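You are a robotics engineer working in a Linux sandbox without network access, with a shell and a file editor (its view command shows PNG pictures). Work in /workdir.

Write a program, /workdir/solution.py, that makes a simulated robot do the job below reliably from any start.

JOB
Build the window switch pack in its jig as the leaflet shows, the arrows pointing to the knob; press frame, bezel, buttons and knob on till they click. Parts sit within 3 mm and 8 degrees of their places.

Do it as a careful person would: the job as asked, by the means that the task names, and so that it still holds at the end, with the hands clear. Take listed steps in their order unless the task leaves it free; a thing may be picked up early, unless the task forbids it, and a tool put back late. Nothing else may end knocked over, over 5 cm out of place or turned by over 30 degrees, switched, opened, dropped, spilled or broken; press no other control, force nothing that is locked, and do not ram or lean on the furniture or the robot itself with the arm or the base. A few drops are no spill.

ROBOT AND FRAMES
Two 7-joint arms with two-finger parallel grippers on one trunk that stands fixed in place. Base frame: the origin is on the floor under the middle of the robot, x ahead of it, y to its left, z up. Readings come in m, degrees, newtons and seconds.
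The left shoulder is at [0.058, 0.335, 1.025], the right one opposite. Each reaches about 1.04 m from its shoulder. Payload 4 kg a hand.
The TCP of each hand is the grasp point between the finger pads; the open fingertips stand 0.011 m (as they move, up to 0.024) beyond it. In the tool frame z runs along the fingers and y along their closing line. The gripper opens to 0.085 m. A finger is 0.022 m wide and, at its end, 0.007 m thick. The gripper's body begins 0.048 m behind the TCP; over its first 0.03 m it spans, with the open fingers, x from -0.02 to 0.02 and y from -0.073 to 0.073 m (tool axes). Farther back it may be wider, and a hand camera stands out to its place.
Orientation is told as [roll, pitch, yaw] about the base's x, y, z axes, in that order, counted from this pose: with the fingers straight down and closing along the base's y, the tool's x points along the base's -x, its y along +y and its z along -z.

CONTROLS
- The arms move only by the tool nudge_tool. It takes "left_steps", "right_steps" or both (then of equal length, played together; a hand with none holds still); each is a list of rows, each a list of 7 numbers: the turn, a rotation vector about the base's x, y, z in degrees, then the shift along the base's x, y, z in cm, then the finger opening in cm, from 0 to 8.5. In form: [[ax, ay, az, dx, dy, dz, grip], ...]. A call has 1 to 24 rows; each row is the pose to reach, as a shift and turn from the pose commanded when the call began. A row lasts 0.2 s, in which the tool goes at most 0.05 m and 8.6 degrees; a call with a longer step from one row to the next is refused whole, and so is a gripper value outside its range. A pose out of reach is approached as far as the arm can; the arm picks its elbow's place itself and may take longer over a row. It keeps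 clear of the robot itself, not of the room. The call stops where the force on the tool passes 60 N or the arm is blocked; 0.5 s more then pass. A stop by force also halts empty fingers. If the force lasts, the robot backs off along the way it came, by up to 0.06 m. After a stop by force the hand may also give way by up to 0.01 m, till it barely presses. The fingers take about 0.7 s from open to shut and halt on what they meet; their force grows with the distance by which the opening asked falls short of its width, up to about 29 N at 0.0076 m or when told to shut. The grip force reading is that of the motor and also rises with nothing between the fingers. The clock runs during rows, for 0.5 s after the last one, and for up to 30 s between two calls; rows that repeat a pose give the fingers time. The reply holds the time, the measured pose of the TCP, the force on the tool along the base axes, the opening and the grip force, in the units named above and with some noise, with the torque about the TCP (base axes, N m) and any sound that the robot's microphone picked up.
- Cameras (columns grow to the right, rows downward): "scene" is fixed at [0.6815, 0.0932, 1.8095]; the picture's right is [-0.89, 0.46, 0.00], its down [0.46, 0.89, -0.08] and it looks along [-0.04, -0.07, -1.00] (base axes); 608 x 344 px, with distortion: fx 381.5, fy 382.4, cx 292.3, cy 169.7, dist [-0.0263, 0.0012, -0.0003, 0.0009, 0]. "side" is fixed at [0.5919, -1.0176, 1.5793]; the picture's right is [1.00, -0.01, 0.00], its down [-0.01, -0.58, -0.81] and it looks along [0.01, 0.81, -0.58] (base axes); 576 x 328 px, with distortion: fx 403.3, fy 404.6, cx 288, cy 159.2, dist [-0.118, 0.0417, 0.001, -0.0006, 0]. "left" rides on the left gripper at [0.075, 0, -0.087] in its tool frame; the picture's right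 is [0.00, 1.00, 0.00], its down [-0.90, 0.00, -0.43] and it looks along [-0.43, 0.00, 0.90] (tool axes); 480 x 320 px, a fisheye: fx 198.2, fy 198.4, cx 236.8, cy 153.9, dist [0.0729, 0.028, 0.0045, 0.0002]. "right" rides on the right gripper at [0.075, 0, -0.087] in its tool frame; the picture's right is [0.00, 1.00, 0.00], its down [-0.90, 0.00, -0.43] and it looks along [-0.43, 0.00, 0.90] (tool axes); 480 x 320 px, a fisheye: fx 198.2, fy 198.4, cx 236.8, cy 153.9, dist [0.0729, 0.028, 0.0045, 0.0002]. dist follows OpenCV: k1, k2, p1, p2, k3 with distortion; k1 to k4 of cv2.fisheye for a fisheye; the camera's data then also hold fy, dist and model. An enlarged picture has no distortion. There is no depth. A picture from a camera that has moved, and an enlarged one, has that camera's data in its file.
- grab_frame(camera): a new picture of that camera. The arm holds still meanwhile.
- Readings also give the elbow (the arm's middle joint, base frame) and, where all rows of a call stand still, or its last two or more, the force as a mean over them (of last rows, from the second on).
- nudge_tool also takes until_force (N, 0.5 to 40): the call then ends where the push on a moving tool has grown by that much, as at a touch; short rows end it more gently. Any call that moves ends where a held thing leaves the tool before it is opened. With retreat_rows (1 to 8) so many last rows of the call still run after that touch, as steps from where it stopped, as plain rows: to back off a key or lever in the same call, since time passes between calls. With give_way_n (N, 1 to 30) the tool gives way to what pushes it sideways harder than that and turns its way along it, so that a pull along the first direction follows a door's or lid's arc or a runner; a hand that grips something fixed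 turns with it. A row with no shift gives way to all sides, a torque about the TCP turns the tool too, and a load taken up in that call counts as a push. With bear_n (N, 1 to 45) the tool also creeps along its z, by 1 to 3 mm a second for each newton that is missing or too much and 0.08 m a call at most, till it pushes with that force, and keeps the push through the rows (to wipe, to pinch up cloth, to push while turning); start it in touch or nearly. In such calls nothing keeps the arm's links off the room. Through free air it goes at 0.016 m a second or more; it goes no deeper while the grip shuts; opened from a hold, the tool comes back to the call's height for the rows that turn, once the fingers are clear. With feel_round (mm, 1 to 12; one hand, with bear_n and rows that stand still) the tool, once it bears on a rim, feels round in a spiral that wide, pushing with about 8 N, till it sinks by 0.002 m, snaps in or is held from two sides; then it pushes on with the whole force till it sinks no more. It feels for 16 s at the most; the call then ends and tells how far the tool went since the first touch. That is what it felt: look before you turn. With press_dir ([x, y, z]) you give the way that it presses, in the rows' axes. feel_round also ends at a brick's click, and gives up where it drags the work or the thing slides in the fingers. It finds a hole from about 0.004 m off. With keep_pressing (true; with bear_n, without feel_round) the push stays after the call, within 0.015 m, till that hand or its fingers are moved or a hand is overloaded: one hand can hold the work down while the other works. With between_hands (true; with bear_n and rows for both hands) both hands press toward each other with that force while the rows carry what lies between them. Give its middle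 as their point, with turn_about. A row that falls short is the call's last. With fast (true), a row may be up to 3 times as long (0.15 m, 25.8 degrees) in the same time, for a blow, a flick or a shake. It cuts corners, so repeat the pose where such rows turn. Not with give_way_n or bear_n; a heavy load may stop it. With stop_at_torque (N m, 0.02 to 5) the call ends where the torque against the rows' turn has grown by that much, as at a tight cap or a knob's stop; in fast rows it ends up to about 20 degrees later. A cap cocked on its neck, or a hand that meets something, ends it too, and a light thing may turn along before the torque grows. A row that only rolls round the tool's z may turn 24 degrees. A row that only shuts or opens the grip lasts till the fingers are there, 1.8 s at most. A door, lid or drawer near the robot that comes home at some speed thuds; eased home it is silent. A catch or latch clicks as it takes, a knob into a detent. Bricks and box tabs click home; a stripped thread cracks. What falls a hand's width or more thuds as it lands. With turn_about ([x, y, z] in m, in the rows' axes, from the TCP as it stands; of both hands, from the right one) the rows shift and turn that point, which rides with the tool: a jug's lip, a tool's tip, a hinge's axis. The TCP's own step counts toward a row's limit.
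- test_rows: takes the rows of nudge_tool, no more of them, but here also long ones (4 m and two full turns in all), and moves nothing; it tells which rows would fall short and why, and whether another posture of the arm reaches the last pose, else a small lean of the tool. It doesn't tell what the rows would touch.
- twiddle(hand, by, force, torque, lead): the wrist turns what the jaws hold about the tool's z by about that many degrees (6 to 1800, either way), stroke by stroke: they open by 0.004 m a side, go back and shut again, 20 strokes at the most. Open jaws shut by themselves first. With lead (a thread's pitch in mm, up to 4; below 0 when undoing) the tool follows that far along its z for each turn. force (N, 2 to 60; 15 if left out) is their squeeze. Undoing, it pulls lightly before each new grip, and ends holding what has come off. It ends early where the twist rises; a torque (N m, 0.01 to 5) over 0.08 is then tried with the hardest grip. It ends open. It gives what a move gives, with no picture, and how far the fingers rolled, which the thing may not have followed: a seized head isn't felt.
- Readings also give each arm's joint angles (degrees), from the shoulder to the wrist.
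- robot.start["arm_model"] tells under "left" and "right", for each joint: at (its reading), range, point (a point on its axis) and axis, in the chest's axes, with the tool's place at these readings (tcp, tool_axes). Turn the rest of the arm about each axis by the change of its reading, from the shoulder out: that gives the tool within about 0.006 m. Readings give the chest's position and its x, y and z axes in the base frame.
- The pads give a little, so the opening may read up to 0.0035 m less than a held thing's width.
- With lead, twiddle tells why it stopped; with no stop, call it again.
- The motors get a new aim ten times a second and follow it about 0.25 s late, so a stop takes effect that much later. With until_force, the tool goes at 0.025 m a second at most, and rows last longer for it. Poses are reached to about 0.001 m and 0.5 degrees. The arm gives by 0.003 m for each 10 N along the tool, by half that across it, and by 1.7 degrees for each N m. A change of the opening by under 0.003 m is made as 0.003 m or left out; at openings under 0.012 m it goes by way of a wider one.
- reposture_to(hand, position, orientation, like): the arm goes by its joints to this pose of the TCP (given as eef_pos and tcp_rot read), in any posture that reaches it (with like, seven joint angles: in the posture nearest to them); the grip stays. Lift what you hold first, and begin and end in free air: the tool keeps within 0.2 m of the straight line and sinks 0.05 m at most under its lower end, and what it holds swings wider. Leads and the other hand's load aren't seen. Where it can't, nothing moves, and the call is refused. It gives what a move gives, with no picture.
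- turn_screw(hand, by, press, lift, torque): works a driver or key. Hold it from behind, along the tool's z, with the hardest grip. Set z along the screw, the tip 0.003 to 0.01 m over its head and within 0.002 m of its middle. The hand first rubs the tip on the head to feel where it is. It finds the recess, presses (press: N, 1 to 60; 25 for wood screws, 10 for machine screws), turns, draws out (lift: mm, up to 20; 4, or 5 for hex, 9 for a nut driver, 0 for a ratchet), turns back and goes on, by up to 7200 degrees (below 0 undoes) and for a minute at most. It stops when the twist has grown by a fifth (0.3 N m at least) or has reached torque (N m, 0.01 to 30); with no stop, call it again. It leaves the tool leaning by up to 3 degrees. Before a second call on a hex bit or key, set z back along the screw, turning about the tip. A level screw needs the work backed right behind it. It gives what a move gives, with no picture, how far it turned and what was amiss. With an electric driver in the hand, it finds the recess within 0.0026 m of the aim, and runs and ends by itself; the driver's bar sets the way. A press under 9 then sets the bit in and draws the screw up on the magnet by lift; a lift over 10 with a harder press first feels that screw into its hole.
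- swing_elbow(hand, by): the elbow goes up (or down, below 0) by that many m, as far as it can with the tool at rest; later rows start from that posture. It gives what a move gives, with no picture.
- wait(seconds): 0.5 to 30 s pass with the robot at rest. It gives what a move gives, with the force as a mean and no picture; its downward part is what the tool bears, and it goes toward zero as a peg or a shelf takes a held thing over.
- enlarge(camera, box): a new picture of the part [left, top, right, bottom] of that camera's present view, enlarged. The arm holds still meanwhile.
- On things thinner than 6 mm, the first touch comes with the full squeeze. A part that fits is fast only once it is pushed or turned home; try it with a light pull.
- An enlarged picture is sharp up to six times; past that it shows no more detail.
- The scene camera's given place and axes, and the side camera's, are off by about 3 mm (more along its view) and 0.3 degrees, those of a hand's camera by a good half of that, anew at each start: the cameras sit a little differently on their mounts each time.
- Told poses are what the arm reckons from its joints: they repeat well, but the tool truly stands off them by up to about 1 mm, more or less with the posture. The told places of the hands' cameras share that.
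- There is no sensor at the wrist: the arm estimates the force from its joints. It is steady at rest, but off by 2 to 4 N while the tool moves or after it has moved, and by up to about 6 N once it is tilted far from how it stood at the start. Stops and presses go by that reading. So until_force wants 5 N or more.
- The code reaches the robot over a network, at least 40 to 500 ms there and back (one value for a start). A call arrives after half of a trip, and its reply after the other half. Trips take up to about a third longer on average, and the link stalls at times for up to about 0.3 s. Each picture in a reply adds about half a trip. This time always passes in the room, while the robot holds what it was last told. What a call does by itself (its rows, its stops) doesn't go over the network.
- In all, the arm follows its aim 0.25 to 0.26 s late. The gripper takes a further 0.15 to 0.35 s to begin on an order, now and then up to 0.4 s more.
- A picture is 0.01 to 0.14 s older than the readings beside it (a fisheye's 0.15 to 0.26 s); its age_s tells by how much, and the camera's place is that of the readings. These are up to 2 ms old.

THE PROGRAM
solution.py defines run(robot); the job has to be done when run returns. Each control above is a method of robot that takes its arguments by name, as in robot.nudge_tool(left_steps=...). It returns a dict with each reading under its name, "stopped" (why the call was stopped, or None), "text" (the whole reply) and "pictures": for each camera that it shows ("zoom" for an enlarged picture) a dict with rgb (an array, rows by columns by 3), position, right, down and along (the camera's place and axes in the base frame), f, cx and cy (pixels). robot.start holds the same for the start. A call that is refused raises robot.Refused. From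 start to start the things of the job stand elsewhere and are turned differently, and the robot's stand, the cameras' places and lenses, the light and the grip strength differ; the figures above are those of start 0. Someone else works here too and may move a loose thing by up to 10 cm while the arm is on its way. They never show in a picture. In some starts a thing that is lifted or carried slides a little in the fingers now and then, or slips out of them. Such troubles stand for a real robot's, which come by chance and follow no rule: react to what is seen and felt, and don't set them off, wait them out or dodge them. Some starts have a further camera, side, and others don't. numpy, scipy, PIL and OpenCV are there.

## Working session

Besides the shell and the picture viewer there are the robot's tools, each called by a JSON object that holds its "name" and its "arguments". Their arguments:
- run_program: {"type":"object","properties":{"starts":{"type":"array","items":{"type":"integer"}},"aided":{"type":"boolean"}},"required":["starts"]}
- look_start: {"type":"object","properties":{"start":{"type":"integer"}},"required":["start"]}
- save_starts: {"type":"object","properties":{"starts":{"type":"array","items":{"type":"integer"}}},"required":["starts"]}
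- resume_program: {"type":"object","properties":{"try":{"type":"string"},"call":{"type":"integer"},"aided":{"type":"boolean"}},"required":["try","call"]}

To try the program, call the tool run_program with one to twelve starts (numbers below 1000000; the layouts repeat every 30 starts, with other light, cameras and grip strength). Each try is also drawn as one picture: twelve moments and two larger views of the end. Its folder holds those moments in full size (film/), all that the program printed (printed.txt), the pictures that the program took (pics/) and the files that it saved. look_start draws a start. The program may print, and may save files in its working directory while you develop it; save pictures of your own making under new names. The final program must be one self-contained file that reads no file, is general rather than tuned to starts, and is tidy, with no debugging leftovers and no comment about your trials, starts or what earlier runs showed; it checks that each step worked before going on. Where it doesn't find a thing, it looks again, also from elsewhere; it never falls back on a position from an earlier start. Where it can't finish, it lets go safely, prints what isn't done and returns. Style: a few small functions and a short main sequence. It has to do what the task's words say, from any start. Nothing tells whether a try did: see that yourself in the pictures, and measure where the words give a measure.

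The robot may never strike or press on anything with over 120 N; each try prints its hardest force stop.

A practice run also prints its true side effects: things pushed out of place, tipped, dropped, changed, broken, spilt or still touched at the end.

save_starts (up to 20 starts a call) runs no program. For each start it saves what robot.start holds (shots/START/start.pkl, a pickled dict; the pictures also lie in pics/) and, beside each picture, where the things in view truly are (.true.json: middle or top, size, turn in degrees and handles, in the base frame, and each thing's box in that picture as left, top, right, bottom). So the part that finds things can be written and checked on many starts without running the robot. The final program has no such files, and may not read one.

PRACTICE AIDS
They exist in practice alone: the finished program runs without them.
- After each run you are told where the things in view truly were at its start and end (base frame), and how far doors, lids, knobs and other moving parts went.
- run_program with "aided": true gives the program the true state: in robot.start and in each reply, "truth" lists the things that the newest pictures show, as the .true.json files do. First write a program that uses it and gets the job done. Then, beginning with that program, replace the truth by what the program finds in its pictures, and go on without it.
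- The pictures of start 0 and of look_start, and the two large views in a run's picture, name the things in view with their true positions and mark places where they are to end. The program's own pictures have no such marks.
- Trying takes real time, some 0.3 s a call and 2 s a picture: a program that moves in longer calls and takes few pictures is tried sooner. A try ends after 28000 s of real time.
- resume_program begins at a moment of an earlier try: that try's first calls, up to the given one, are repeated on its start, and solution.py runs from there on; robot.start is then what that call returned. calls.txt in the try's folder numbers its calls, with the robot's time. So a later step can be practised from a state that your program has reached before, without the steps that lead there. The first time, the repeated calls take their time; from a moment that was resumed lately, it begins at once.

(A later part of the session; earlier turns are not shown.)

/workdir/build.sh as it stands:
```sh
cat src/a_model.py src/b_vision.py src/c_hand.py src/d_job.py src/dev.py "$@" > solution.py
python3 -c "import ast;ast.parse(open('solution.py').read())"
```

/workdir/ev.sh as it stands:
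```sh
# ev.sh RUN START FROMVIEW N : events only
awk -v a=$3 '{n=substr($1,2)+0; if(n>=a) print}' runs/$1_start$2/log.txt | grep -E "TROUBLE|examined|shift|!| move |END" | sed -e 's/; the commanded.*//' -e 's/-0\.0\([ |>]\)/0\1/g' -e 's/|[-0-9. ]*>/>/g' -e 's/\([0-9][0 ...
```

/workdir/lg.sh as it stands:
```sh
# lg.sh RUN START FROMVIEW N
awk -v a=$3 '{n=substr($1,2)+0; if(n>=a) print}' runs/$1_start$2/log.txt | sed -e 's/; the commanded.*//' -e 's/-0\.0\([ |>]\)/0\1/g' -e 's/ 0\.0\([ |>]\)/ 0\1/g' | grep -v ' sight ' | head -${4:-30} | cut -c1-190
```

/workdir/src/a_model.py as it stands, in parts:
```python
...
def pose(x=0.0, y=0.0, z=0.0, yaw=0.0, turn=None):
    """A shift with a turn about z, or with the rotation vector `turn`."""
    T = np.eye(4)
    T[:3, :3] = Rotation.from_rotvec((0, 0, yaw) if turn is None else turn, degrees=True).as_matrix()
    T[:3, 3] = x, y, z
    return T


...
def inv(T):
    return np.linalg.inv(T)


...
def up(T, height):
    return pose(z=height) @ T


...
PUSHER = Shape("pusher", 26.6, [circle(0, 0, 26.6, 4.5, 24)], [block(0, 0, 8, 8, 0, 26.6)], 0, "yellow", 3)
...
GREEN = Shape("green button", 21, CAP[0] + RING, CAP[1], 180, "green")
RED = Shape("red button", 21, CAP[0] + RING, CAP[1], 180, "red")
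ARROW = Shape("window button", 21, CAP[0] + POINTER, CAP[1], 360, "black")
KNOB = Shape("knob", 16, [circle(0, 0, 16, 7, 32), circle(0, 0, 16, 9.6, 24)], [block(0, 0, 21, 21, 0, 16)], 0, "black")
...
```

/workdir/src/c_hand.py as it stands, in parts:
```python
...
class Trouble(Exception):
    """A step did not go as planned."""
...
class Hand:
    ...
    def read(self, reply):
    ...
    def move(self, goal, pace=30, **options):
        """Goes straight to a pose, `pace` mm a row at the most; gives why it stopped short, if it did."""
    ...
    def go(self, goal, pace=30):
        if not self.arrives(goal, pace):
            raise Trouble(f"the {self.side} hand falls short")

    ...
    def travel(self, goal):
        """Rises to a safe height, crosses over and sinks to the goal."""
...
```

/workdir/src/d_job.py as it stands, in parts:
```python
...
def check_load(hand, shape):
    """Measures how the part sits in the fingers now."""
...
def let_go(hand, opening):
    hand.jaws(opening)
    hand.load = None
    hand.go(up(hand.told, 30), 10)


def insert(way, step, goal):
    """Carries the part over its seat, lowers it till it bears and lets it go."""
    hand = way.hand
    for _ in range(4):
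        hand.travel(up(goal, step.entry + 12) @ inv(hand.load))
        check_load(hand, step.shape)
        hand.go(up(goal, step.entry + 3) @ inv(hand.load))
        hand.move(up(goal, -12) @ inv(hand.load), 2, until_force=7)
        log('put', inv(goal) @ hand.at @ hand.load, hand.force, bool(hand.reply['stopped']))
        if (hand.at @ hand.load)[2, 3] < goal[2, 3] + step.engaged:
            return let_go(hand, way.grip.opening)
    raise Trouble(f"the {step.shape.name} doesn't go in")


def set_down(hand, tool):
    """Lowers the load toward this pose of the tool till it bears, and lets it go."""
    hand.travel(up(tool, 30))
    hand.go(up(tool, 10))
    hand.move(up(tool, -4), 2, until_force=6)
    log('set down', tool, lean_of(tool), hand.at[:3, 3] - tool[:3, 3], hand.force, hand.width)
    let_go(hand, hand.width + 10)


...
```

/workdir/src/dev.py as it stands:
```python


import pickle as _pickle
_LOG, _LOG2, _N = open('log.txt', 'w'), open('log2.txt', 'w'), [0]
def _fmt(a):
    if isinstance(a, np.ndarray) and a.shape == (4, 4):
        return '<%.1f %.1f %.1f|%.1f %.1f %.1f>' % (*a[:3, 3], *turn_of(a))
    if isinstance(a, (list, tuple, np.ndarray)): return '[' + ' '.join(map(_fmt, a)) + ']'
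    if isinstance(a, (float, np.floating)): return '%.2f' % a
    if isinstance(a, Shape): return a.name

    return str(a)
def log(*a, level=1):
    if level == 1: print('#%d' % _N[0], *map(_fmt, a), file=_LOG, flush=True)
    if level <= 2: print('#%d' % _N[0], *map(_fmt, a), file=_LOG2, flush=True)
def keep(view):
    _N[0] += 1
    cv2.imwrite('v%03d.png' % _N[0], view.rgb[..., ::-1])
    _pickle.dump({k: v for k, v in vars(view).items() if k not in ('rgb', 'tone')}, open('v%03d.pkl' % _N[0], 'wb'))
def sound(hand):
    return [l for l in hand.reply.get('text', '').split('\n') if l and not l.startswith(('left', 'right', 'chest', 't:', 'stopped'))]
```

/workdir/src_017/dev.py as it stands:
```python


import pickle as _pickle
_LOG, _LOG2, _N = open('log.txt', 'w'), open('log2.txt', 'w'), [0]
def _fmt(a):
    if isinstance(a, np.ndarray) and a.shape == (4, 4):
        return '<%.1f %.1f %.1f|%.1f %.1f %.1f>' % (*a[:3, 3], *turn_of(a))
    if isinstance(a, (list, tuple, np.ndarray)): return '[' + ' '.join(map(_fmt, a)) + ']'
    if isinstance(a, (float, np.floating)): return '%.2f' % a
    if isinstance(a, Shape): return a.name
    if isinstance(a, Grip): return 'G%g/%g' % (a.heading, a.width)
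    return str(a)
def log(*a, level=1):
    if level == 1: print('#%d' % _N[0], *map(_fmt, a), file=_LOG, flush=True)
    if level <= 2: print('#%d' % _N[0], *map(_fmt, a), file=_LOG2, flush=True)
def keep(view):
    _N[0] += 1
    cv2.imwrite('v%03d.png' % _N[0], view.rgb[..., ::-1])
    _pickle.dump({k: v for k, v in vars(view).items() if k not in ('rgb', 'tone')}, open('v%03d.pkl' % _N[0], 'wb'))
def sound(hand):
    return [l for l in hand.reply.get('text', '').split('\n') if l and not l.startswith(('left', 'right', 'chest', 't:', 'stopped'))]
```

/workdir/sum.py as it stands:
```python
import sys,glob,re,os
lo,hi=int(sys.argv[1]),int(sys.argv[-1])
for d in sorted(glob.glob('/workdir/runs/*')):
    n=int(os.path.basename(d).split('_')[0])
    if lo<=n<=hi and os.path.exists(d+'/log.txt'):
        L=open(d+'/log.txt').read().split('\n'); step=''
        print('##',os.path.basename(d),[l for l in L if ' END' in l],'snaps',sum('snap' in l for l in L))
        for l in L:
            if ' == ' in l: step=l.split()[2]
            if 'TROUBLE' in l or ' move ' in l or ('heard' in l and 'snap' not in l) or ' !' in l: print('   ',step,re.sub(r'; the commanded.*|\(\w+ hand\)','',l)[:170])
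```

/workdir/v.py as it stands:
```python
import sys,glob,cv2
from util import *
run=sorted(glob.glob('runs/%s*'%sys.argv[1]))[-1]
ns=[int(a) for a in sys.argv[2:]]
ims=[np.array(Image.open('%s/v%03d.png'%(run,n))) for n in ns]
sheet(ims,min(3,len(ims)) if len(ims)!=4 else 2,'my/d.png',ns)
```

{"name": "run_program", "arguments": {"starts": [13,14,15,16,18,19,20,21]}}

```text
start 13: the program ran to its end; ended at 978 s after 704 calls; force stops 0; side effects: none; picture: runs/023_start13/film.png
truly, at the start (base frame, m): black base shell middle [0.814, 0.235, 0.734], turned -99.0 degrees; green circuit board middle [0.724, 0.254, 0.74], turned -87.0 degrees; grey keypad middle [0.644, 0.25, 0.737], turned -87.0 degrees; yellow pusher middle [0.565, 0.262, 0.736], turned -91.0 degrees; yellow pusher middle [0.564, 0.232, 0.736], turned -91.0 degrees; yellow pusher middle [0.564, 0.202, 0.736], turned -91.0 degrees; yellow pusher middle [0.563, 0.172, 0.736], turned -91.0 degrees; yellow pusher middle [0.563, 0.142, 0.736], turned -91.0 degrees; yellow pusher middle [0.562, 0.112, 0.736], turned -91.0 degrees; white guide frame middle [0.687, -0.205, 0.741], turned -101.0 degrees; silver bezel middle [0.824, -0.083, 0.726], turned -86.0 degrees; red lock button middle [0.61, -0.13, 0.73], turned -56.0 degrees; green unlock button middle [0.54, -0.08, 0.73], turned -100.0 degrees; black window button middle [0.645, 0.021, 0.73], turned -77.0 degrees; black window button middle [0.568, -0.02, 0.73], turned -88.0 degrees; black window button middle [0.715, -0.086, 0.73], turned -107.0 degrees
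truly, at the end (base frame, m): black base shell middle [0.715, 0.038, 0.744], turned -90.0 degrees; green circuit board middle [0.716, 0.043, 0.752], turned -90.0 degrees; grey keypad middle [0.715, 0.064, 0.751], turned -90.0 degrees; yellow pusher middle [0.703, 0.102, 0.767], turned -92.0 degrees; yellow pusher middle [0.726, 0.064, 0.767], turned -93.0 degrees; yellow pusher middle [0.704, 0.064, 0.767], turned -92.0 degrees; yellow pusher middle [0.727, 0.026, 0.767], turned -91.0 degrees; yellow pusher middle [0.704, 0.026, 0.767], turned -92.0 degrees; white guide frame middle [0.715, 0.045, 0.761], turned -90.0 degrees; silver bezel middle [0.715, 0.045, 0.766], turned -90.0 degrees; red lock button middle [0.704, 0.103, 0.774], turned -90.0 degrees; green unlock button middle [0.727, 0.103, 0.774], turned -90.0 degrees; black window button middle [0.727, 0.027, 0.774], turned -90.0 degrees; black window button middle [0.704, 0.065, 0.774], turned -90.0 degrees; black window button middle [0.704, 0.027, 0.774], turned -90.0 degrees; black window button middle [0.727, 0.065, 0.774], turned -90.0 degrees

start 14: the program ran to its end; ended at 977 s after 675 calls; force stops 0; side effects: none; picture: runs/023_start14/film.png
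truly, at the start (base frame, m): black base shell middle [0.826, 0.245, 0.734], turned -90.0 degrees; green circuit board middle [0.742, 0.258, 0.74], turned -105.0 degrees; grey keypad middle [0.665, 0.28, 0.737], turned -105.0 degrees; yellow pusher middle [0.549, 0.312, 0.736], turned -91.0 degrees; yellow pusher middle [0.548, 0.282, 0.736], turned -91.0 degrees; yellow pusher middle [0.548, 0.252, 0.736], turned -91.0 degrees; yellow pusher middle [0.547, 0.222, 0.736], turned -91.0 degrees; yellow pusher middle [0.546, 0.192, 0.736], turned -91.0 degrees; yellow pusher middle [0.546, 0.162, 0.736], turned -91.0 degrees; white guide frame middle [0.694, -0.2, 0.741], turned -101.0 degrees; silver bezel middle [0.814, -0.138, 0.726], turned -83.0 degrees; red lock button middle [0.542, -0.017, 0.73], turned -43.0 degrees; green unlock button middle [0.602, -0.224, 0.73], turned -119.0 degrees; black window button middle [0.608, 0.105, 0.73], turned -88.0 degrees; black window button middle [0.653, 0.132, 0.73], turned -52.0 degrees; black window button middle [0.655, -0.057, 0.73], turned -115.0 degrees
truly, at the end (base frame, m): black base shell middle [0.715, 0.038, 0.744], turned -90.0 degrees; green circuit board middle [0.714, 0.043, 0.752], turned -90.0 degrees; grey keypad middle [0.715, 0.064, 0.751], turned -90.0 degrees; yellow pusher middle [0.726, 0.102, 0.767], turned -92.0 degrees; yellow pusher middle [0.703, 0.103, 0.767], turned -91.0 degrees; yellow pusher middle [0.726, 0.065, 0.767], turned -92.0 degrees; yellow pusher middle [0.704, 0.065, 0.767], turned -91.0 degrees; yellow pusher middle [0.726, 0.027, 0.767], turned -91.0 degrees; yellow pusher middle [0.704, 0.027, 0.767], turned -92.0 degrees; white guide frame middle [0.715, 0.045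, 0.761], turned -90.0 degrees; silver bezel middle [0.715, 0.045, 0.766], turned -90.0 degrees; red lock button middle [0.703, 0.103, 0.774], turned -90.0 degrees; green unlock button middle [0.726, 0.103, 0.774], turned -90.0 degrees; black window button middle [0.726, 0.065, 0.774], turned -90.0 degrees; black window button middle [0.703, 0.027, 0.774], turned -90.0 degrees; black window button middle [0.726, 0.027, 0.774], turned -90.0 degrees

start 15: the program ran to its end; ended at 1170 s after 693 calls; force stops 0; side effects: none; picture: runs/023_start15/film.png
truly, at the start (base frame, m): black base shell middle [0.861, 0.147, 0.734], turned -84.0 degrees; green circuit board middle [0.75, 0.275, 0.74], turned -91.0 degrees; grey keypad middle [0.67, 0.277, 0.737], turned -91.0 degrees; yellow pusher middle [0.545, 0.331, 0.736], turned -83.0 degrees; yellow pusher middle [0.548, 0.302, 0.736], turned -83.0 degrees; yellow pusher middle [0.551, 0.272, 0.736], turned -83.0 degrees; yellow pusher middle [0.555, 0.242, 0.736], turned -83.0 degrees; yellow pusher middle [0.558, 0.212, 0.736], turned -83.0 degrees; white guide frame middle [0.702, -0.176, 0.741], turned -102.0 degrees; silver bezel middle [0.797, -0.183, 0.726], turned -96.0 degrees; red lock button middle [0.547, -0.123, 0.73], turned -98.0 degrees; green unlock button middle [0.56, -0.233, 0.73], turned -110.0 degrees; black window button middle [0.619, 0.102, 0.73], turned -126.0 degrees; black window button middle [0.643, 0.035, 0.73], turned -63.0 degrees; black window button middle [0.62, -0.031, 0.73], turned -73.0 degrees; black window button middle [0.597, -0.121, 0.73], turned -83.0 degrees
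truly, at the end (base frame, m): black base shell middle [0.715, 0.038, 0.744], turned -90.0 degrees; green circuit board middle [0.716, 0.043, 0.752], turned -90.0 degrees; grey keypad middle [0.716, 0.065, 0.751], turned -90.0 degrees; white guide frame middle [0.715, 0.045, 0.761], turned -90.0 degrees; silver bezel middle [0.715, 0.045, 0.766], turned -90.0 degrees; red lock button middle [0.704, 0.103, 0.774], turned -90.0 degrees; green unlock button middle [0.727, 0.103, 0.774], turned -90.0 degrees; black window button middle [0.704, 0.027, 0.774], turned -90.0 degrees; black window button middle [0.727, 0.027, 0.774], turned -90.0 degrees; black window button middle [0.704, 0.065, 0.774], turned -90.0 degrees; black window button middle [0.727, 0.065, 0.774], turned -90.0 degrees; round mirror knob middle [0.715, -0.011, 0.78], turned -109.0 degrees; red plug middle [0.555, -0.372, 0.726], turned 0.0 degrees; red test lead middle [0.578, -0.489, 0.722]; red plug middle [0.601, -0.372, 0.726], turned 0.0 degrees; pusher holder middle [0.553, 0.257, 0.726], turned -83.0 degrees

start 16: the program ran to its end; ended at 1003 s after 650 calls; force stops 0; side effects: none; picture: runs/023_start16/film.png
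truly, at the start (base frame, m): black base shell middle [0.843, 0.221, 0.734], turned -96.0 degrees; green circuit board middle [0.73, 0.249, 0.74], turned -95.0 degrees; grey keypad middle [0.65, 0.257, 0.737], turned -95.0 degrees; yellow pusher middle [0.555, 0.298, 0.736], turned -86.0 degrees; yellow pusher middle [0.557, 0.268, 0.736], turned -86.0 degrees; yellow pusher middle [0.558, 0.238, 0.736], turned -86.0 degrees; yellow pusher middle [0.56, 0.208, 0.736], turned -86.0 degrees; yellow pusher middle [0.562, 0.178, 0.736], turned -86.0 degrees; yellow pusher middle [0.564, 0.148, 0.736], turned -86.0 degrees; white guide frame middle [0.696, -0.221, 0.741], turned -77.0 degrees; silver bezel middle [0.839, -0.198, 0.726], turned -104.0 degrees; red lock button middle [0.582, -0.137, 0.73], turned -95.0 degrees; green unlock button middle [0.703, -0.109, 0.73], turned -78.0 degrees; black window button middle [0.562, 0.011, 0.73], turned -71.0 degrees; black window button middle [0.561, 0.083, 0.73], turned -74.0 degrees; black window button middle [0.579, -0.042, 0.73], turned -94.0 degrees
truly, at the end (base frame, m): black base shell middle [0.715, 0.038, 0.744], turned -90.0 degrees; green circuit board middle [0.715, 0.044, 0.752], turned -90.0 degrees; grey keypad middle [0.715, 0.065, 0.751], turned -90.0 degrees; yellow pusher middle [0.727, 0.103, 0.767], turned -83.0 degrees; yellow pusher middle [0.704, 0.103, 0.767], turned -84.0 degrees; yellow pusher middle [0.727, 0.065, 0.767], turned -85.0 degrees; yellow pusher middle [0.704, 0.065, 0.767], turned -85.0 degrees; yellow pusher middle [0.727, 0.027, 0.767], turned -85.0 degrees; yellow pusher middle [0.704, 0.027, 0.767], turned -83.0 degrees; white guide frame middle [0.715, 0.045,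 0.761], turned -90.0 degrees; silver bezel middle [0.715, 0.045, 0.766], turned -90.0 degrees; red lock button middle [0.704, 0.103, 0.774], turned -90.0 degrees; green unlock button middle [0.727, 0.103, 0.774], turned -91.0 degrees; black window button middle [0.703, 0.027, 0.774], turned -90.0 degrees; black window button middle [0.703, 0.065, 0.774], turned -90.0 degrees; black window button middle [0.726, 0.065, 0.774], turned -89.0 degrees

start 18: the program ran to its end; ended at 1064 s after 675 calls; force stops 0; side effects: none; picture: runs/023_start18/film.png
truly, at the start (base frame, m): black base shell middle [0.831, 0.26, 0.734], turned -88.0 degrees; green circuit board middle [0.742, 0.237, 0.74], turned -84.0 degrees; grey keypad middle [0.662, 0.23, 0.737], turned -84.0 degrees; yellow pusher middle [0.557, 0.323, 0.736], turned -94.0 degrees; yellow pusher middle [0.555, 0.293, 0.736], turned -94.0 degrees; yellow pusher middle [0.553, 0.264, 0.736], turned -94.0 degrees; yellow pusher middle [0.551, 0.234, 0.736], turned -94.0 degrees; yellow pusher middle [0.549, 0.204, 0.736], turned -94.0 degrees; yellow pusher middle [0.547, 0.174, 0.736], turned -94.0 degrees; white guide frame middle [0.678, -0.157, 0.741], turned -89.0 degrees; silver bezel middle [0.779, -0.131, 0.726], turned -96.0 degrees; red lock button middle [0.539, -0.04, 0.73], turned -90.0 degrees; green unlock button middle [0.542, -0.09, 0.73], turned -92.0 degrees; black window button middle [0.579, 0.081, 0.73], turned -127.0 degrees; black window button middle [0.598, 0.125, 0.73], turned -100.0 degrees; black window button middle [0.62, -0.041, 0.73], turned -96.0 degrees
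truly, at the end (base frame, m): black base shell middle [0.715, 0.038, 0.744], turned -90.0 degrees; green circuit board middle [0.715, 0.044, 0.752], turned -90.0 degrees; grey keypad middle [0.716, 0.065, 0.751], turned -90.0 degrees; yellow pusher middle [0.704, 0.027, 0.767], turned -97.0 degrees; white guide frame middle [0.715, 0.045, 0.761], turned -90.0 degrees; silver bezel middle [0.715, 0.045, 0.766], turned -90.0 degrees; red lock button middle [0.704, 0.103, 0.774], turned -90.0 degrees; green unlock button middle [0.727, 0.103, 0.774], turned -90.0 degrees; black window button middle [0.704, 0.027, 0.774], turned -90.0 degrees; black window button middle [0.704, 0.065, 0.774], turned -90.0 degrees; black window button middle [0.727, 0.027, 0.774], turned -90.0 degrees; black window button middle [0.727, 0.065, 0.774], turned -90.0 degrees; round mirror knob middle [0.715, -0.011, 0.78], turned -88.0 degrees; red plug middle [0.555, -0.372, 0.726], turned 0.0 degrees; red test lead middle [0.578, -0.489, 0.722]; red plug middle [0.601, -0.372, 0.726], turned 0.0 degrees

start 19: the program ran to its end; ended at 1123 s after 759 calls; force stops 0; side effects: none; picture: runs/023_start19/film.png
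truly, at the start (base frame, m): black base shell middle [0.848, 0.194, 0.734], turned -83.0 degrees; green circuit board middle [0.739, 0.248, 0.74], turned -77.0 degrees; grey keypad middle [0.661, 0.231, 0.737], turned -77.0 degrees; yellow pusher middle [0.552, 0.325, 0.736], turned -85.0 degrees; yellow pusher middle [0.554, 0.295, 0.736], turned -85.0 degrees; yellow pusher middle [0.557, 0.265, 0.736], turned -85.0 degrees; yellow pusher middle [0.56, 0.235, 0.736], turned -85.0 degrees; yellow pusher middle [0.562, 0.205, 0.736], turned -85.0 degrees; yellow pusher middle [0.565, 0.175, 0.736], turned -85.0 degrees; white guide frame middle [0.693, -0.158, 0.741], turned -106.0 degrees; silver bezel middle [0.859, -0.106, 0.726], turned -79.0 degrees; red lock button middle [0.616, -0.131, 0.73], turned -70.0 degrees; green unlock button middle [0.542, -0.199, 0.73], turned -93.0 degrees; black window button middle [0.648, 0.101, 0.73], turned -68.0 degrees; black window button middle [0.558, 0.046, 0.73], turned -61.0 degrees; black window button middle [0.61, 0.015, 0.73], turned -123.0 degrees
truly, at the end (base frame, m): black base shell middle [0.715, 0.038, 0.744], turned -90.0 degrees; green circuit board middle [0.716, 0.043, 0.752], turned -90.0 degrees; grey keypad middle [0.716, 0.064, 0.751], turned -90.0 degrees; yellow pusher middle [0.704, 0.026, 0.767], turned -75.0 degrees; yellow pusher middle [0.727, 0.026, 0.767], turned -81.0 degrees; white guide frame middle [0.715, 0.045, 0.761], turned -90.0 degrees; silver bezel middle [0.715, 0.045, 0.766], turned -90.0 degrees; red lock button middle [0.704, 0.103, 0.774], turned -90.0 degrees; green unlock button middle [0.727, 0.103, 0.774], turned -90.0 degrees; black window button middle [0.704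, 0.065, 0.774], turned -90.0 degrees; black window button middle [0.727, 0.027, 0.774], turned -90.0 degrees; black window button middle [0.704, 0.027, 0.774], turned -90.0 degrees; black window button middle [0.727, 0.065, 0.774], turned -90.0 degrees; round mirror knob middle [0.715, -0.011, 0.78], turned -78.0 degrees; red plug middle [0.555, -0.372, 0.726], turned 0.0 degrees; red test lead middle [0.578, -0.489, 0.722]

start 20: the program ran to its end; ended at 1123 s after 652 calls; force stops 0; side effects: none; picture: runs/023_start20/film.png
truly, at the start (base frame, m): black base shell middle [0.858, 0.301, 0.734], turned -86.0 degrees; green circuit board middle [0.743, 0.222, 0.74], turned -101.0 degrees; grey keypad middle [0.664, 0.238, 0.737], turned -101.0 degrees; yellow pusher middle [0.599, 0.326, 0.736], turned -94.0 degrees; yellow pusher middle [0.597, 0.296, 0.736], turned -94.0 degrees; yellow pusher middle [0.595, 0.266, 0.736], turned -94.0 degrees; yellow pusher middle [0.593, 0.236, 0.736], turned -94.0 degrees; yellow pusher middle [0.591, 0.206, 0.736], turned -94.0 degrees; yellow pusher middle [0.589, 0.176, 0.736], turned -94.0 degrees; white guide frame middle [0.711, -0.208, 0.741], turned -93.0 degrees; silver bezel middle [0.826, -0.195, 0.726], turned -83.0 degrees; red lock button middle [0.57, -0.039, 0.73], turned -45.0 degrees; green unlock button middle [0.598, -0.207, 0.73], turned -94.0 degrees; black window button middle [0.662, 0.06, 0.73], turned -71.0 degrees; black window button middle [0.6, 0.071, 0.73], turned -74.0 degrees; black window button middle [0.659, -0.075, 0.73], turned -116.0 degrees
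truly, at the end (base frame, m): black base shell middle [0.715, 0.038, 0.744], turned -90.0 degrees; green circuit board middle [0.715, 0.043, 0.752], turned -90.0 degrees; grey keypad middle [0.714, 0.064, 0.751], turned -90.0 degrees; yellow pusher middle [0.726, 0.102, 0.767], turned -94.0 degrees; yellow pusher middle [0.703, 0.102, 0.767], turned -95.0 degrees; yellow pusher middle [0.726, 0.064, 0.767], turned -95.0 degrees; yellow pusher middle [0.703, 0.065, 0.767], turned -94.0 degrees; yellow pusher middle [0.726, 0.027, 0.767], turned -96.0 degrees; yellow pusher middle [0.703, 0.026, 0.767], turned -95.0 degrees; white guide frame middle [0.715, 0.045, 0.761], turned -90.0 degrees; silver bezel middle [0.715, 0.045, 0.766], turned -90.0 degrees; red lock button middle [0.703, 0.103, 0.774], turned -90.0 degrees; green unlock button middle [0.726, 0.103, 0.774], turned -90.0 degrees; black window button middle [0.703, 0.027, 0.774], turned -90.0 degrees; black window button middle [0.726, 0.065, 0.774], turned -90.0 degrees; black window button middle [0.726, 0.027, 0.774], turned -89.0 degrees

start 21: the program ran to its end; ended at 1051 s after 622 calls; force stops 0; side effects: none; picture: runs/023_start21/film.png
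truly, at the start (base frame, m): black base shell middle [0.844, 0.253, 0.734], turned -87.0 degrees; green circuit board middle [0.748, 0.288, 0.74], turned -93.0 degrees; grey keypad middle [0.669, 0.293, 0.737], turned -93.0 degrees; yellow pusher middle [0.566, 0.337, 0.736], turned -76.0 degrees; yellow pusher middle [0.573, 0.308, 0.736], turned -76.0 degrees; yellow pusher middle [0.58, 0.278, 0.736], turned -76.0 degrees; yellow pusher middle [0.587, 0.249, 0.736], turned -76.0 degrees; yellow pusher middle [0.595, 0.22, 0.736], turned -76.0 degrees; yellow pusher middle [0.602, 0.191, 0.736], turned -76.0 degrees; white guide frame middle [0.684, -0.199, 0.741], turned -102.0 degrees; silver bezel middle [0.801, -0.15, 0.726], turned -100.0 degrees; red lock button middle [0.558, -0.048, 0.73], turned -82.0 degrees; green unlock button middle [0.549, -0.094, 0.73], turned -64.0 degrees; black window button middle [0.557, 0.078, 0.73], turned -75.0 degrees; black window button middle [0.6, 0.1, 0.73], turned -115.0 degrees; black window button middle [0.664, -0.002, 0.73], turned -113.0 degrees
truly, at the end (base frame, m): black base shell middle [0.715, 0.038, 0.744], turned -90.0 degrees; green circuit board middle [0.715, 0.044, 0.752], turned -90.0 degrees; grey keypad middle [0.716, 0.065, 0.751], turned -90.0 degrees; yellow pusher middle [0.727, 0.103, 0.767], turned -76.0 degrees; yellow pusher middle [0.727, 0.065, 0.767], turned -75.0 degrees; yellow pusher middle [0.704, 0.065, 0.767], turned -75.0 degrees; yellow pusher middle [0.727, 0.027, 0.767], turned -75.0 degrees; yellow pusher middle [0.704, 0.027, 0.767], turned -75.0 degrees; white guide frame middle [0.715, 0.045, 0.761], turned -90.0 degrees; silver bezel middle [0.715, 0.045, 0.766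], turned -90.0 degrees; red lock button middle [0.704, 0.103, 0.774], turned -90.0 degrees; green unlock button middle [0.727, 0.103, 0.774], turned -90.0 degrees; black window button middle [0.727, 0.065, 0.774], turned -90.0 degrees; black window button middle [0.704, 0.065, 0.774], turned -90.0 degrees; black window button middle [0.704, 0.027, 0.774], turned -90.0 degrees; black window button middle [0.727, 0.027, 0.774], turned -90.0 degrees
```

```bash
cd /workdir; cp solution.py sol_023.py; rm -rf src_023; cp -r src src_023; python3 sum.py 23 | cut -c1-150; grep -h examined runs/023*/log.txt | cut -c1-140
```

```text
## 023_start13 ['#114 END 18'] snaps 9
## 023_start14 ['#112 END 18'] snaps 9
    3 #29 TROUBLE the guide frame is no longer where it was
## 023_start15 ['#113 END 18'] snaps 9
    15 #92 TROUBLE the window button is no longer where it was
## 023_start16 ['#105 END 18'] snaps 9
## 023_start18 ['#112 END 18'] snaps 9
    3 #29 TROUBLE the fingers don't get down beside the guide frame
## 023_start19 ['#127 END 18'] snaps 9
    8 #58 TROUBLE the pusher doesn't go in
    10 #77    move right [731.56 -162.33 769.48] [-0.06 -0.47 0.52] 45.60 {} stopped in row 4 : the held thing left the tool
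    10 #77 TROUBLE a part slipped out of the right hand
## 023_start20 ['#107 END 18'] snaps 9
## 023_start21 ['#102 END 18'] snaps 9
    0 #14    move left [710.80 46.26 782.16] [0.20 -0.26 0.94] 0.00 {} stopped in row 3 : the held thing left the tool
    0 #14 TROUBLE a part slipped out of the left hand
#35 examined guide frame 3 <735.3 -209.5 719.5|0.0 0.0 -92.6> <734.0 -209.1 720.5|0.1 -0.1 -92.8> [-0.00 0.00 1.00] 0.97
#98 examined window button 3 <583.5 55.0 719.8|0.0 0.0 0.0> <583.6 53.4 718.5|1.4 0.5 -133.7> [-0.02 0.00 1.00] 0.87
#35 examined guide frame 3 <648.9 -205.5 719.4|-0.0 -0.0 -89.8> <649.6 -205.3 720.4|0.1 0.1 -89.6> [-0.00 0.00 1.00] 0.99
#83 examined bezel 3 <731.1 -157.7 720.0|-0.0 0.0 -87.0> <730.7 -157.3 719.0|-0.2 0.2 -87.3> [-0.00 -0.00 1.00] 0.98
```

```bash
cd /workdir && sh lg.sh 023 19 52 22 | cut -c1-150;  sh lg.sh 023 21 12 10 | cut -c1-150; python3 v.py 023_start19 54 55 58
```

```text
#52 locate pusher left [[<0 0.4 -0.5|0.0 0 0> 0.96]]
#52 == 8 pusher
#54 locate pusher left [[<0.5 0 0|0 0 0> 1.00]]
#54 down <558.2 205.0 767.1|175.7 0 39.0> 25.00 [0.48 -0.17 0.00] 387.65 [-1.40 0.80 -0.30]
#54 grip 9 8.70 31.10
#55 locate pusher left [[<0.9 -1.2 -0.2|0.0 0 0.0> 0.89]]
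#55 put <0.4 0.3 16.3|0 0.2 0> [-2.50 0.10 0.40] True
#56 locate pusher left [[<0.1 -0.3 0.1|0 0 0> 0.83]]
#56 put <0.4 -0.3 16.0|-0.2 0.2 0> [-2.80 1.60 2.10] True
#57 locate pusher left [[<0.2 0.3 0.1|0 0 0> 0.94]]
#57 put <0.1 0.3 16.7|0.4 -0.2 0> [-0.10 0.70 0.00] True
#58 locate pusher left [[<0.8 0 0.2|0 0 0> 0.88]]
#58 put <0.5 1.1 16.0|0.0 -0.1 0.1> [-1.80 1.20 1.20] True
#58 TROUBLE the pusher doesn't go in
#58 == 8 pusher
#58 set down <560.6 205.4 768.3|175.5 -0.1 39.6> 25.44 [0.59 -0.25 7.54] [-1.70 0.50 1.20] 8.70
#60 locate pusher left []
#62 locate pusher left [[<0.6 0.6 0|0 0 0> 1.00]]
#62 down <561.4 175.0 767.1|175.7 0 39.0> 25.00 [-0.18 -0.54 0.00] 401.55 [0.10 -0.30 0.50]
#62 grip 9 9.10 31.30
#63 locate pusher left [[<0.2 -0.4 -0.1|0.0 0 0.0> 0.82]]
#63 put <0 -0.3 1.2|0.1 0 -0.2> [-1.20 -0.10 0.10] True
#12 survey []
#12 == 0 shell
#14 locate shell left [[<0.1 1.1 0|0 0 0.1> 0.81]]
#14 down <839.1 260.8 752.4|-174.9 -5.6 -38.8> 25.00 [0.30 0.21 -0.08] 651.38 [-2.50 0.30 0.70]
#14 grip 9.60 9.90 35.70
#14    move left [710.80 46.26 782.16] [0.20 -0.26 0.94] 0.00 {} stopped in row 3 (left hand): the held thing left the tool
#14 TROUBLE a part slipped out of the left hand
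#14 == 0 shell
#16 locate shell left [[<0.5 0.4 0.1|0.3 0.3 0> 0.94] [<-25.5 0.5 0|0.4 -0.1 -0.1> 0.62]]
#16 == 1 circuit board
```

View /workdir/my/d.png

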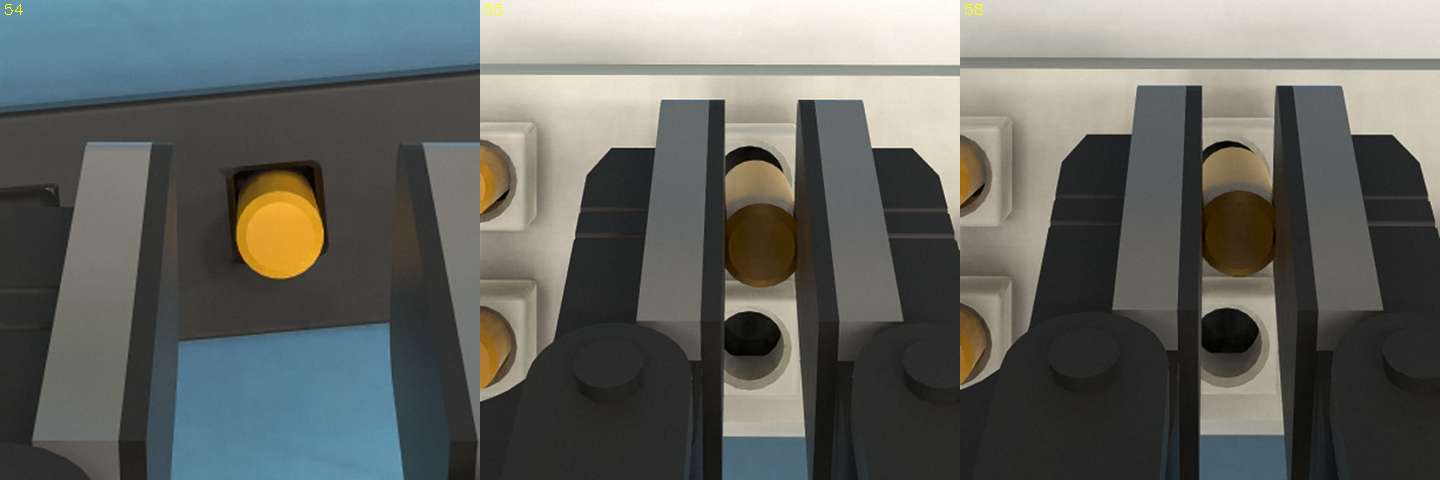

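```bash
cd /workdir && python3 - <<'E'
p='src/d_job.py'; s=open(p).read()
a=s.index('def insert('); b=s.index('def set_down(')
s=s[:a]+'''def insert(way, step, goal):
    """Carries the part over its seat, lowers it till it bears and lets it go; feels round the seat if need be."""
    hand = way.hand
    for x, y, force in ((0, 0, 7), (0, 0, 12), (-1.3, 0, 10), (1.3, 0, 10), (0, -1.3, 10), (0, 1.3, 10)):
        aim = goal @ pose(x, y)
        hand.travel(up(aim, step.entry + 12) @ inv(hand.load))
        check_load(hand, step.shape)
        hand.go(up(aim, step.entry + 3) @ inv(hand.load))
        hand.move(up(aim, -12) @ inv(hand.load), 2, until_force=force)
        log('put', inv(goal) @ hand.at @ hand.load, hand.force, bool(hand.reply['stopped']))
        if (hand.at @ hand.load)[2, 3] < goal[2, 3] + step.engaged:
            return let_go(hand, way.grip.opening)
    raise Trouble(f"the {step.shape.name} doesn't go in")


'''+s[b:]
open(p,'w').write(s)
E
cat > src/h_small.py <<'E'
DROP_P = {PUSHER: 0.25, GREEN: 0.6, RED: 0.6, ARROW: 0.5, KNOB: 1.0}
E
sh build.sh src/hook.py src/h_small.py
```

```text
(no output)
```

{"name": "run_program", "arguments": {"starts": [142,143,144,145]}}

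```text
start 142: the program ran to its end; ended at 2487 s after 1293 calls; force stops 0; side effects: none; picture: runs/024_start142/film.png
truly, at the start (base frame, m): black base shell middle [0.832, 0.204, 0.734], turned -81.0 degrees; green circuit board middle [0.741, 0.269, 0.74], turned -85.0 degrees; grey keypad middle [0.661, 0.263, 0.737], turned -85.0 degrees; yellow pusher middle [0.552, 0.305, 0.736], turned -81.0 degrees; yellow pusher middle [0.557, 0.275, 0.736], turned -81.0 degrees; yellow pusher middle [0.562, 0.245, 0.736], turned -81.0 degrees; yellow pusher middle [0.566, 0.216, 0.736], turned -81.0 degrees; yellow pusher middle [0.571, 0.186, 0.736], turned -81.0 degrees; yellow pusher middle [0.575, 0.156, 0.736], turned -81.0 degrees; white guide frame middle [0.688, -0.182, 0.741], turned -107.0 degrees; silver bezel middle [0.829, -0.139, 0.726], turned -78.0 degrees; red lock button middle [0.545, -0.122, 0.73], turned -72.0 degrees; green unlock button middle [0.592, -0.197, 0.73], turned -108.0 degrees; black window button middle [0.619, 0.094, 0.73], turned -56.0 degrees; black window button middle [0.568, 0.052, 0.73], turned -117.0 degrees; black window button middle [0.605, -0.041, 0.73], turned -104.0 degrees
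truly, at the end (base frame, m): black base shell middle [0.715, 0.038, 0.744], turned -90.0 degrees; green circuit board middle [0.715, 0.044, 0.752], turned -90.0 degrees; grey keypad middle [0.714, 0.065, 0.751], turned -90.0 degrees; yellow pusher middle [0.703, 0.103, 0.767], turned -76.0 degrees; yellow pusher middle [0.726, 0.064, 0.767], turned -76.0 degrees; yellow pusher middle [0.703, 0.065, 0.767], turned -77.0 degrees; yellow pusher middle [0.727, 0.027, 0.767], turned -76.0 degrees; yellow pusher middle [0.703, 0.026, 0.767], turned -76.0 degrees; white guide frame middle [0.715, 0.045, 0.761], turned -90.0 degrees; silver bezel middle [0.715, 0.045, 0.766], turned -90.0 degrees; red lock button middle [0.608, -0.022, 0.73], turned -56.0 degrees; green unlock button middle [0.726, 0.103, 0.774], turned -90.0 degrees; black window button middle [0.619, 0.096, 0.73], turned -58.0 degrees; black window button middle [0.568, 0.052, 0.73], turned -117.0 degrees; black window button middle [0.602, -0.049, 0.73], turned -106.0 degrees; black window button middle [0.605, -0.088, 0.73], turned -53.0 degrees
Not done: red button, window button, window button, window button, window button, knob (it found no way there; nothing moved)

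start 143: the program ran to its end; ended at 1715 s after 1081 calls; force stops 0; side effects: none; picture: runs/024_start143/film.png
truly, at the start (base frame, m): black base shell middle [0.832, 0.24, 0.734], turned -93.0 degrees; green circuit board middle [0.752, 0.25, 0.74], turned -85.0 degrees; grey keypad middle [0.672, 0.244, 0.737], turned -85.0 degrees; yellow pusher middle [0.572, 0.328, 0.736], turned -96.0 degrees; yellow pusher middle [0.569, 0.298, 0.736], turned -96.0 degrees; yellow pusher middle [0.565, 0.269, 0.736], turned -96.0 degrees; yellow pusher middle [0.562, 0.239, 0.736], turned -96.0 degrees; yellow pusher middle [0.559, 0.209, 0.736], turned -96.0 degrees; yellow pusher middle [0.555, 0.179, 0.736], turned -96.0 degrees; white guide frame middle [0.714, -0.219, 0.741], turned -93.0 degrees; silver bezel middle [0.823, -0.126, 0.726], turned -92.0 degrees; red lock button middle [0.734, -0.085, 0.73], turned -59.0 degrees; green unlock button middle [0.65, -0.13, 0.73], turned -74.0 degrees; black window button middle [0.657, -0.002, 0.73], turned -97.0 degrees; black window button middle [0.625, 0.132, 0.73], turned -108.0 degrees; black window button middle [0.689, -0.085, 0.73], turned -73.0 degrees
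truly, at the end (base frame, m): black base shell middle [0.715, 0.038, 0.744], turned -90.0 degrees; green circuit board middle [0.715, 0.044, 0.752], turned -90.0 degrees; grey keypad middle [0.715, 0.065, 0.751], turned -90.0 degrees; yellow pusher middle [0.703, 0.027, 0.767], turned -100.0 degrees; yellow pusher middle [0.726, 0.103, 0.767], turned -103.0 degrees; yellow pusher middle [0.704, 0.103, 0.767], turned -102.0 degrees; yellow pusher middle [0.727, 0.066, 0.767], turned -102.0 degrees; yellow pusher middle [0.704, 0.065, 0.767], turned -101.0 degrees; yellow pusher middle [0.727, 0.027, 0.767], turned -101.0 degrees; white guide frame middle [0.715, 0.045, 0.761], turned -90.0 degrees; silver bezel middle [0.715, 0.045, 0.766], turned -90.0 degrees; red lock button middle [0.704, 0.103, 0.774], turned -90.0 degrees; green unlock button middle [0.727, 0.103, 0.774], turned -89.0 degrees; black window button middle [0.704, 0.065, 0.774], turned -91.0 degrees; black window button middle [0.727, 0.065, 0.774], turned -90.0 degrees; black window button middle [0.703, 0.027, 0.774], turned -90.0 degrees

start 144: the program ran to its end; ended at 1275 s after 704 calls; force stops 0; side effects: none; picture: runs/024_start144/film.png
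truly, at the start (base frame, m): black base shell middle [0.838, 0.194, 0.734], turned -93.0 degrees; green circuit board middle [0.736, 0.234, 0.74], turned -98.0 degrees; grey keypad middle [0.657, 0.247, 0.737], turned -98.0 degrees; yellow pusher middle [0.587, 0.348, 0.736], turned -90.0 degrees; yellow pusher middle [0.587, 0.318, 0.736], turned -90.0 degrees; yellow pusher middle [0.587, 0.288, 0.736], turned -90.0 degrees; yellow pusher middle [0.587, 0.258, 0.736], turned -90.0 degrees; yellow pusher middle [0.587, 0.228, 0.736], turned -90.0 degrees; yellow pusher middle [0.587, 0.198, 0.736], turned -90.0 degrees; white guide frame middle [0.69, -0.182, 0.741], turned -82.0 degrees; silver bezel middle [0.852, -0.185, 0.726], turned -90.0 degrees; red lock button middle [0.581, -0.137, 0.73], turned -51.0 degrees; green unlock button middle [0.594, -0.236, 0.73], turned -107.0 degrees; black window button middle [0.636, 0.104, 0.73], turned -103.0 degrees; black window button middle [0.584, 0.046, 0.73], turned -69.0 degrees; black window button middle [0.628, -0.002, 0.73], turned -75.0 degrees
truly, at the end (base frame, m): black base shell middle [0.715, 0.038, 0.744], turned -90.0 degrees; green circuit board middle [0.715, 0.044, 0.752], turned -90.0 degrees; grey keypad middle [0.715, 0.065, 0.751], turned -90.0 degrees; yellow pusher middle [0.704, 0.102, 0.767], turned -90.0 degrees; yellow pusher middle [0.727, 0.065, 0.767], turned -90.0 degrees; yellow pusher middle [0.704, 0.064, 0.767], turned -90.0 degrees; yellow pusher middle [0.727, 0.026, 0.767], turned -90.0 degrees; yellow pusher middle [0.704, 0.026, 0.767], turned -90.0 degrees; white guide frame middle [0.715, 0.045, 0.761], turned -90.0 degrees; silver bezel middle [0.715, 0.045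, 0.766], turned -90.0 degrees; red lock button middle [0.704, 0.103, 0.774], turned -90.0 degrees; green unlock button middle [0.727, 0.103, 0.774], turned -90.0 degrees; black window button middle [0.727, 0.065, 0.774], turned -90.0 degrees; black window button middle [0.704, 0.065, 0.774], turned -90.0 degrees; black window button middle [0.727, 0.027, 0.774], turned -90.0 degrees; black window button middle [0.704, 0.027, 0.774], turned -90.0 degrees

start 145: the program ran to its end; ended at 1896 s after 1224 calls; force stops 0; side effects: none; picture: runs/024_start145/film.png
truly, at the start (base frame, m): black base shell middle [0.826, 0.286, 0.734], turned -107.0 degrees; green circuit board middle [0.737, 0.267, 0.74], turned -90.0 degrees; grey keypad middle [0.657, 0.268, 0.737], turned -90.0 degrees; yellow pusher middle [0.59, 0.34, 0.736], turned -103.0 degrees; yellow pusher middle [0.583, 0.31, 0.736], turned -103.0 degrees; yellow pusher middle [0.576, 0.281, 0.736], turned -103.0 degrees; yellow pusher middle [0.569, 0.252, 0.736], turned -103.0 degrees; yellow pusher middle [0.562, 0.223, 0.736], turned -103.0 degrees; yellow pusher middle [0.556, 0.194, 0.736], turned -103.0 degrees; white guide frame middle [0.693, -0.167, 0.741], turned -84.0 degrees; silver bezel middle [0.842, -0.194, 0.726], turned -83.0 degrees; red lock button middle [0.603, -0.144, 0.73], turned -94.0 degrees; green unlock button middle [0.553, -0.159, 0.73], turned -57.0 degrees; black window button middle [0.568, -0.017, 0.73], turned -100.0 degrees; black window button middle [0.563, 0.065, 0.73], turned -103.0 degrees; black window button middle [0.658, -0.041, 0.73], turned -102.0 degrees
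truly, at the end (base frame, m): black base shell middle [0.715, 0.038, 0.744], turned -90.0 degrees; green circuit board middle [0.715, 0.044, 0.752], turned -90.0 degrees; grey keypad middle [0.715, 0.065, 0.751], turned -91.0 degrees; yellow pusher middle [0.726, 0.102, 0.767], turned -105.0 degrees; yellow pusher middle [0.704, 0.103, 0.767], turned -104.0 degrees; yellow pusher middle [0.704, 0.027, 0.767], turned 57.0 degrees; yellow pusher middle [0.726, 0.065, 0.767], turned -104.0 degrees; yellow pusher middle [0.703, 0.065, 0.767], turned -105.0 degrees; white guide frame middle [0.715, 0.045, 0.761], turned -90.0 degrees; silver bezel middle [0.715, 0.045, 0.766], turned -90.0 degrees; red lock button middle [0.704, 0.103, 0.774], turned -90.0 degrees; green unlock button middle [0.727, 0.103, 0.774], turned 90.0 degrees; black window button middle [0.704, 0.065, 0.774], turned -90.0 degrees; black window button middle [0.727, 0.065, 0.774], turned -90.0 degrees; black window button middle [0.726, 0.027, 0.774], turned -90.0 degrees; black window button middle [0.703, 0.027, 0.774], turned -90.0 degrees
```

```bash
cd /workdir; sed -i 's/examined|shift|!/examined|shift|!|set down/' ev.sh; for s in 143 144 145; do echo "## $s"; sh ev.sh 024 $s 0 100 | grep -E "TROUBLE|END|!|examined" | awk '{printf "%s | ", ($2=="examined") ? $NF : $0} END {print ""}' | sed 's/TROUBLE DROPPED ON PURPOSE/DROP/g'; done; echo; sh ev.sh 024 142 60 44
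```

```text
## 143
#34 DROP pusher | 1.00 | 0.97 | #83 DROP green button | 0.62 | 0.40 | 0.60 | 0.38 | 0.75 | #114 DROP red button | 0.99 | #133 DROP window button | #137 DROP window button | 0.90 | #157 DROP knob | 0.97 | 0.98 | #168 ! short right <619 -115 845> <619 -102 844> 90 55 [-35 96 -101 100 -88 -56 175] | 0.89 | #176 END 18 | 
## 144
#15 TROUBLE the shell doesn't sit in the hand as it should | #107 DROP knob | 0.97 | #118 END 18 | 
## 145
#34 DROP pusher | 1.00 | #54 DROP pusher | 0.97 | 1.00 | 0.98 | #97 DROP green button | 0.94 | 0.90 | 0.95 | #123 DROP window button | 0.98 | #136 DROP window button | 0.97 | #149 DROP window button | 0.88 | #163 DROP window button | 0.83 | 0.87 | #180 DROP knob | 0.83 | 0.95 | #195 END 18 | 

#63 shift right <830 -139 719> [0.00 -0.00 1.00] <730 -160 719> [0.00 0.00 1.00]
#64 set down <725 -159 748> 25 [0.88 0.22 0.11] [-1.00 -1.00 1.00] 14
#71 TROUBLE DROPPED ON PURPOSE green button
#77 examined green button 3 <636 -32 719> <627 -40 727> [-0.01 1.00 -0.00] 0.95
#78 shift right <627 -40 729> [-0.00 1.00 -0.00] <625 10 729> [-0.00 1.00 0.00]
#78 set down <625 22 748> 5.00 [0.25 0.25 2.65] [0.00 -1.30 1.10] 20
#81 examined green button 3 <625 10 719> <625 9.2 728> [-0.00 -1.00 -0.00] 0.90
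#82 shift left <625 9.2 729> [0.00 1.00 -0.00] <560 -20 719> [0.00 0.00 1.00]
#82 set down <559 -1.5 742> 60 [0.08 -0.16 -0.41] [1.20 2.00 3.10] 22
#85 examined green button 3 <560 -20 719> <561 -19 719> [-0.00 -0.00 1.00] 0.95
#92 TROUBLE DROPPED ON PURPOSE red button
#98 examined red button 3 <606 -20 719> <608 -22 739> [0.01 0.01 -1.00] 0.95
#99 TROUBLE there is no way to get at the red button
#105 examined red button 3 <556 -392 719> <543 -377 736> [0.17 -0.98 0.05] 0.55
#108 examined red button 3 <600 -390 719> <590 -378 725> [0.10 -0.99 0.10] 0.59
#111 examined red button 3 <556 -365 719> <567 -377 725> [0.02 1.00 -0.01] 0.54
#114 examined red button 3 <603 -12 719> <609 -22 739> [0.01 -0.00 -1.00] 1.00
#115 TROUBLE there is no way to get at the red button
#121 examined red button 3 <558 -392 719> <554 -375 734> [-0.24 -0.03 -0.97] 0.55
#124 examined red button 3 <600 -390 719> <590 -377 723> [0.24 -0.97 0.10] 0.56
#127 examined red button 3 <556 -365 719> <543 -379 727> [0.27 -0.96 0.06] 0.53
#130 TROUBLE it found no way there; nothing moved
#136 examined red button 3 <558 -392 719> <554 -374 734> [0.26 0.03 -0.97] 0.56
#139 examined red button 3 <600 -390 719> <590 -377 724> [-0.21 0.97 0.09] 0.58
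#142 examined red button 3 <556 -365 719> <546 -377 729> [0.95 -0.29 0.05] 0.59
#145 examined red button 3 <603 -12 719> <609 -22 739> [0.01 -0.00 -1.00] 0.99
#146 TROUBLE there is no way to get at the red button
#152 examined red button 3 <558 -392 719> <554 -375 734> [0.26 0.02 -0.97] 0.55
#155 examined red button 3 <600 -390 719> <590 -377 723> [-0.27 0.96 0.10] 0.56
#158 examined red button 3 <556 -365 719> <544 -378 728> [0.27 -0.96 0.05] 0.55
#161 examined red button 3 <603 -12 719> <609 -22 739> [0.01 -0.00 -1.00] 0.99
#162 TROUBLE there is no way to get at the red button
#168 examined red button 3 <558 -392 719> <543 -378 726> [-0.29 0.96 0.05] 0.54
#171 examined red button 3 <600 -390 719> <592 -378 727> [0.15 -0.99 0.08] 0.55
#174 examined red button 3 <556 -365 719> <546 -377 729> [-0.96 0.28 0.04] 0.57
#177 examined red button 3 <603 -12 719> <608 -22 739> [-0.01 0.00 -1.00] 0.99
#178 TROUBLE there is no way to get at the red button
#184 examined red button 3 <558 -392 719> <554 -388 727> [-0.95 -0.11 -0.28] 0.60
#187 examined red button 3 <600 -390 719> <589 -377 735> [-0.12 0.99 0.09] 0.56
#190 examined red button 3 <556 -365 719> <554 -387 736> [0.94 0.05 -0.34] 0.56
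#193 examined red button 3 <603 -12 719> <608 -22 739> [-0.01 0.00 -1.00] 0.99
#194 TROUBLE there is no way to get at the red button
#200 examined red button 3 <556 -392 719> <554 -388 728> [-0.95 -0.12 -0.28] 0.60
#203 examined red button 3 <600 -390 719> <592 -378 727> [-0.12 0.99 0.10] 0.54
```

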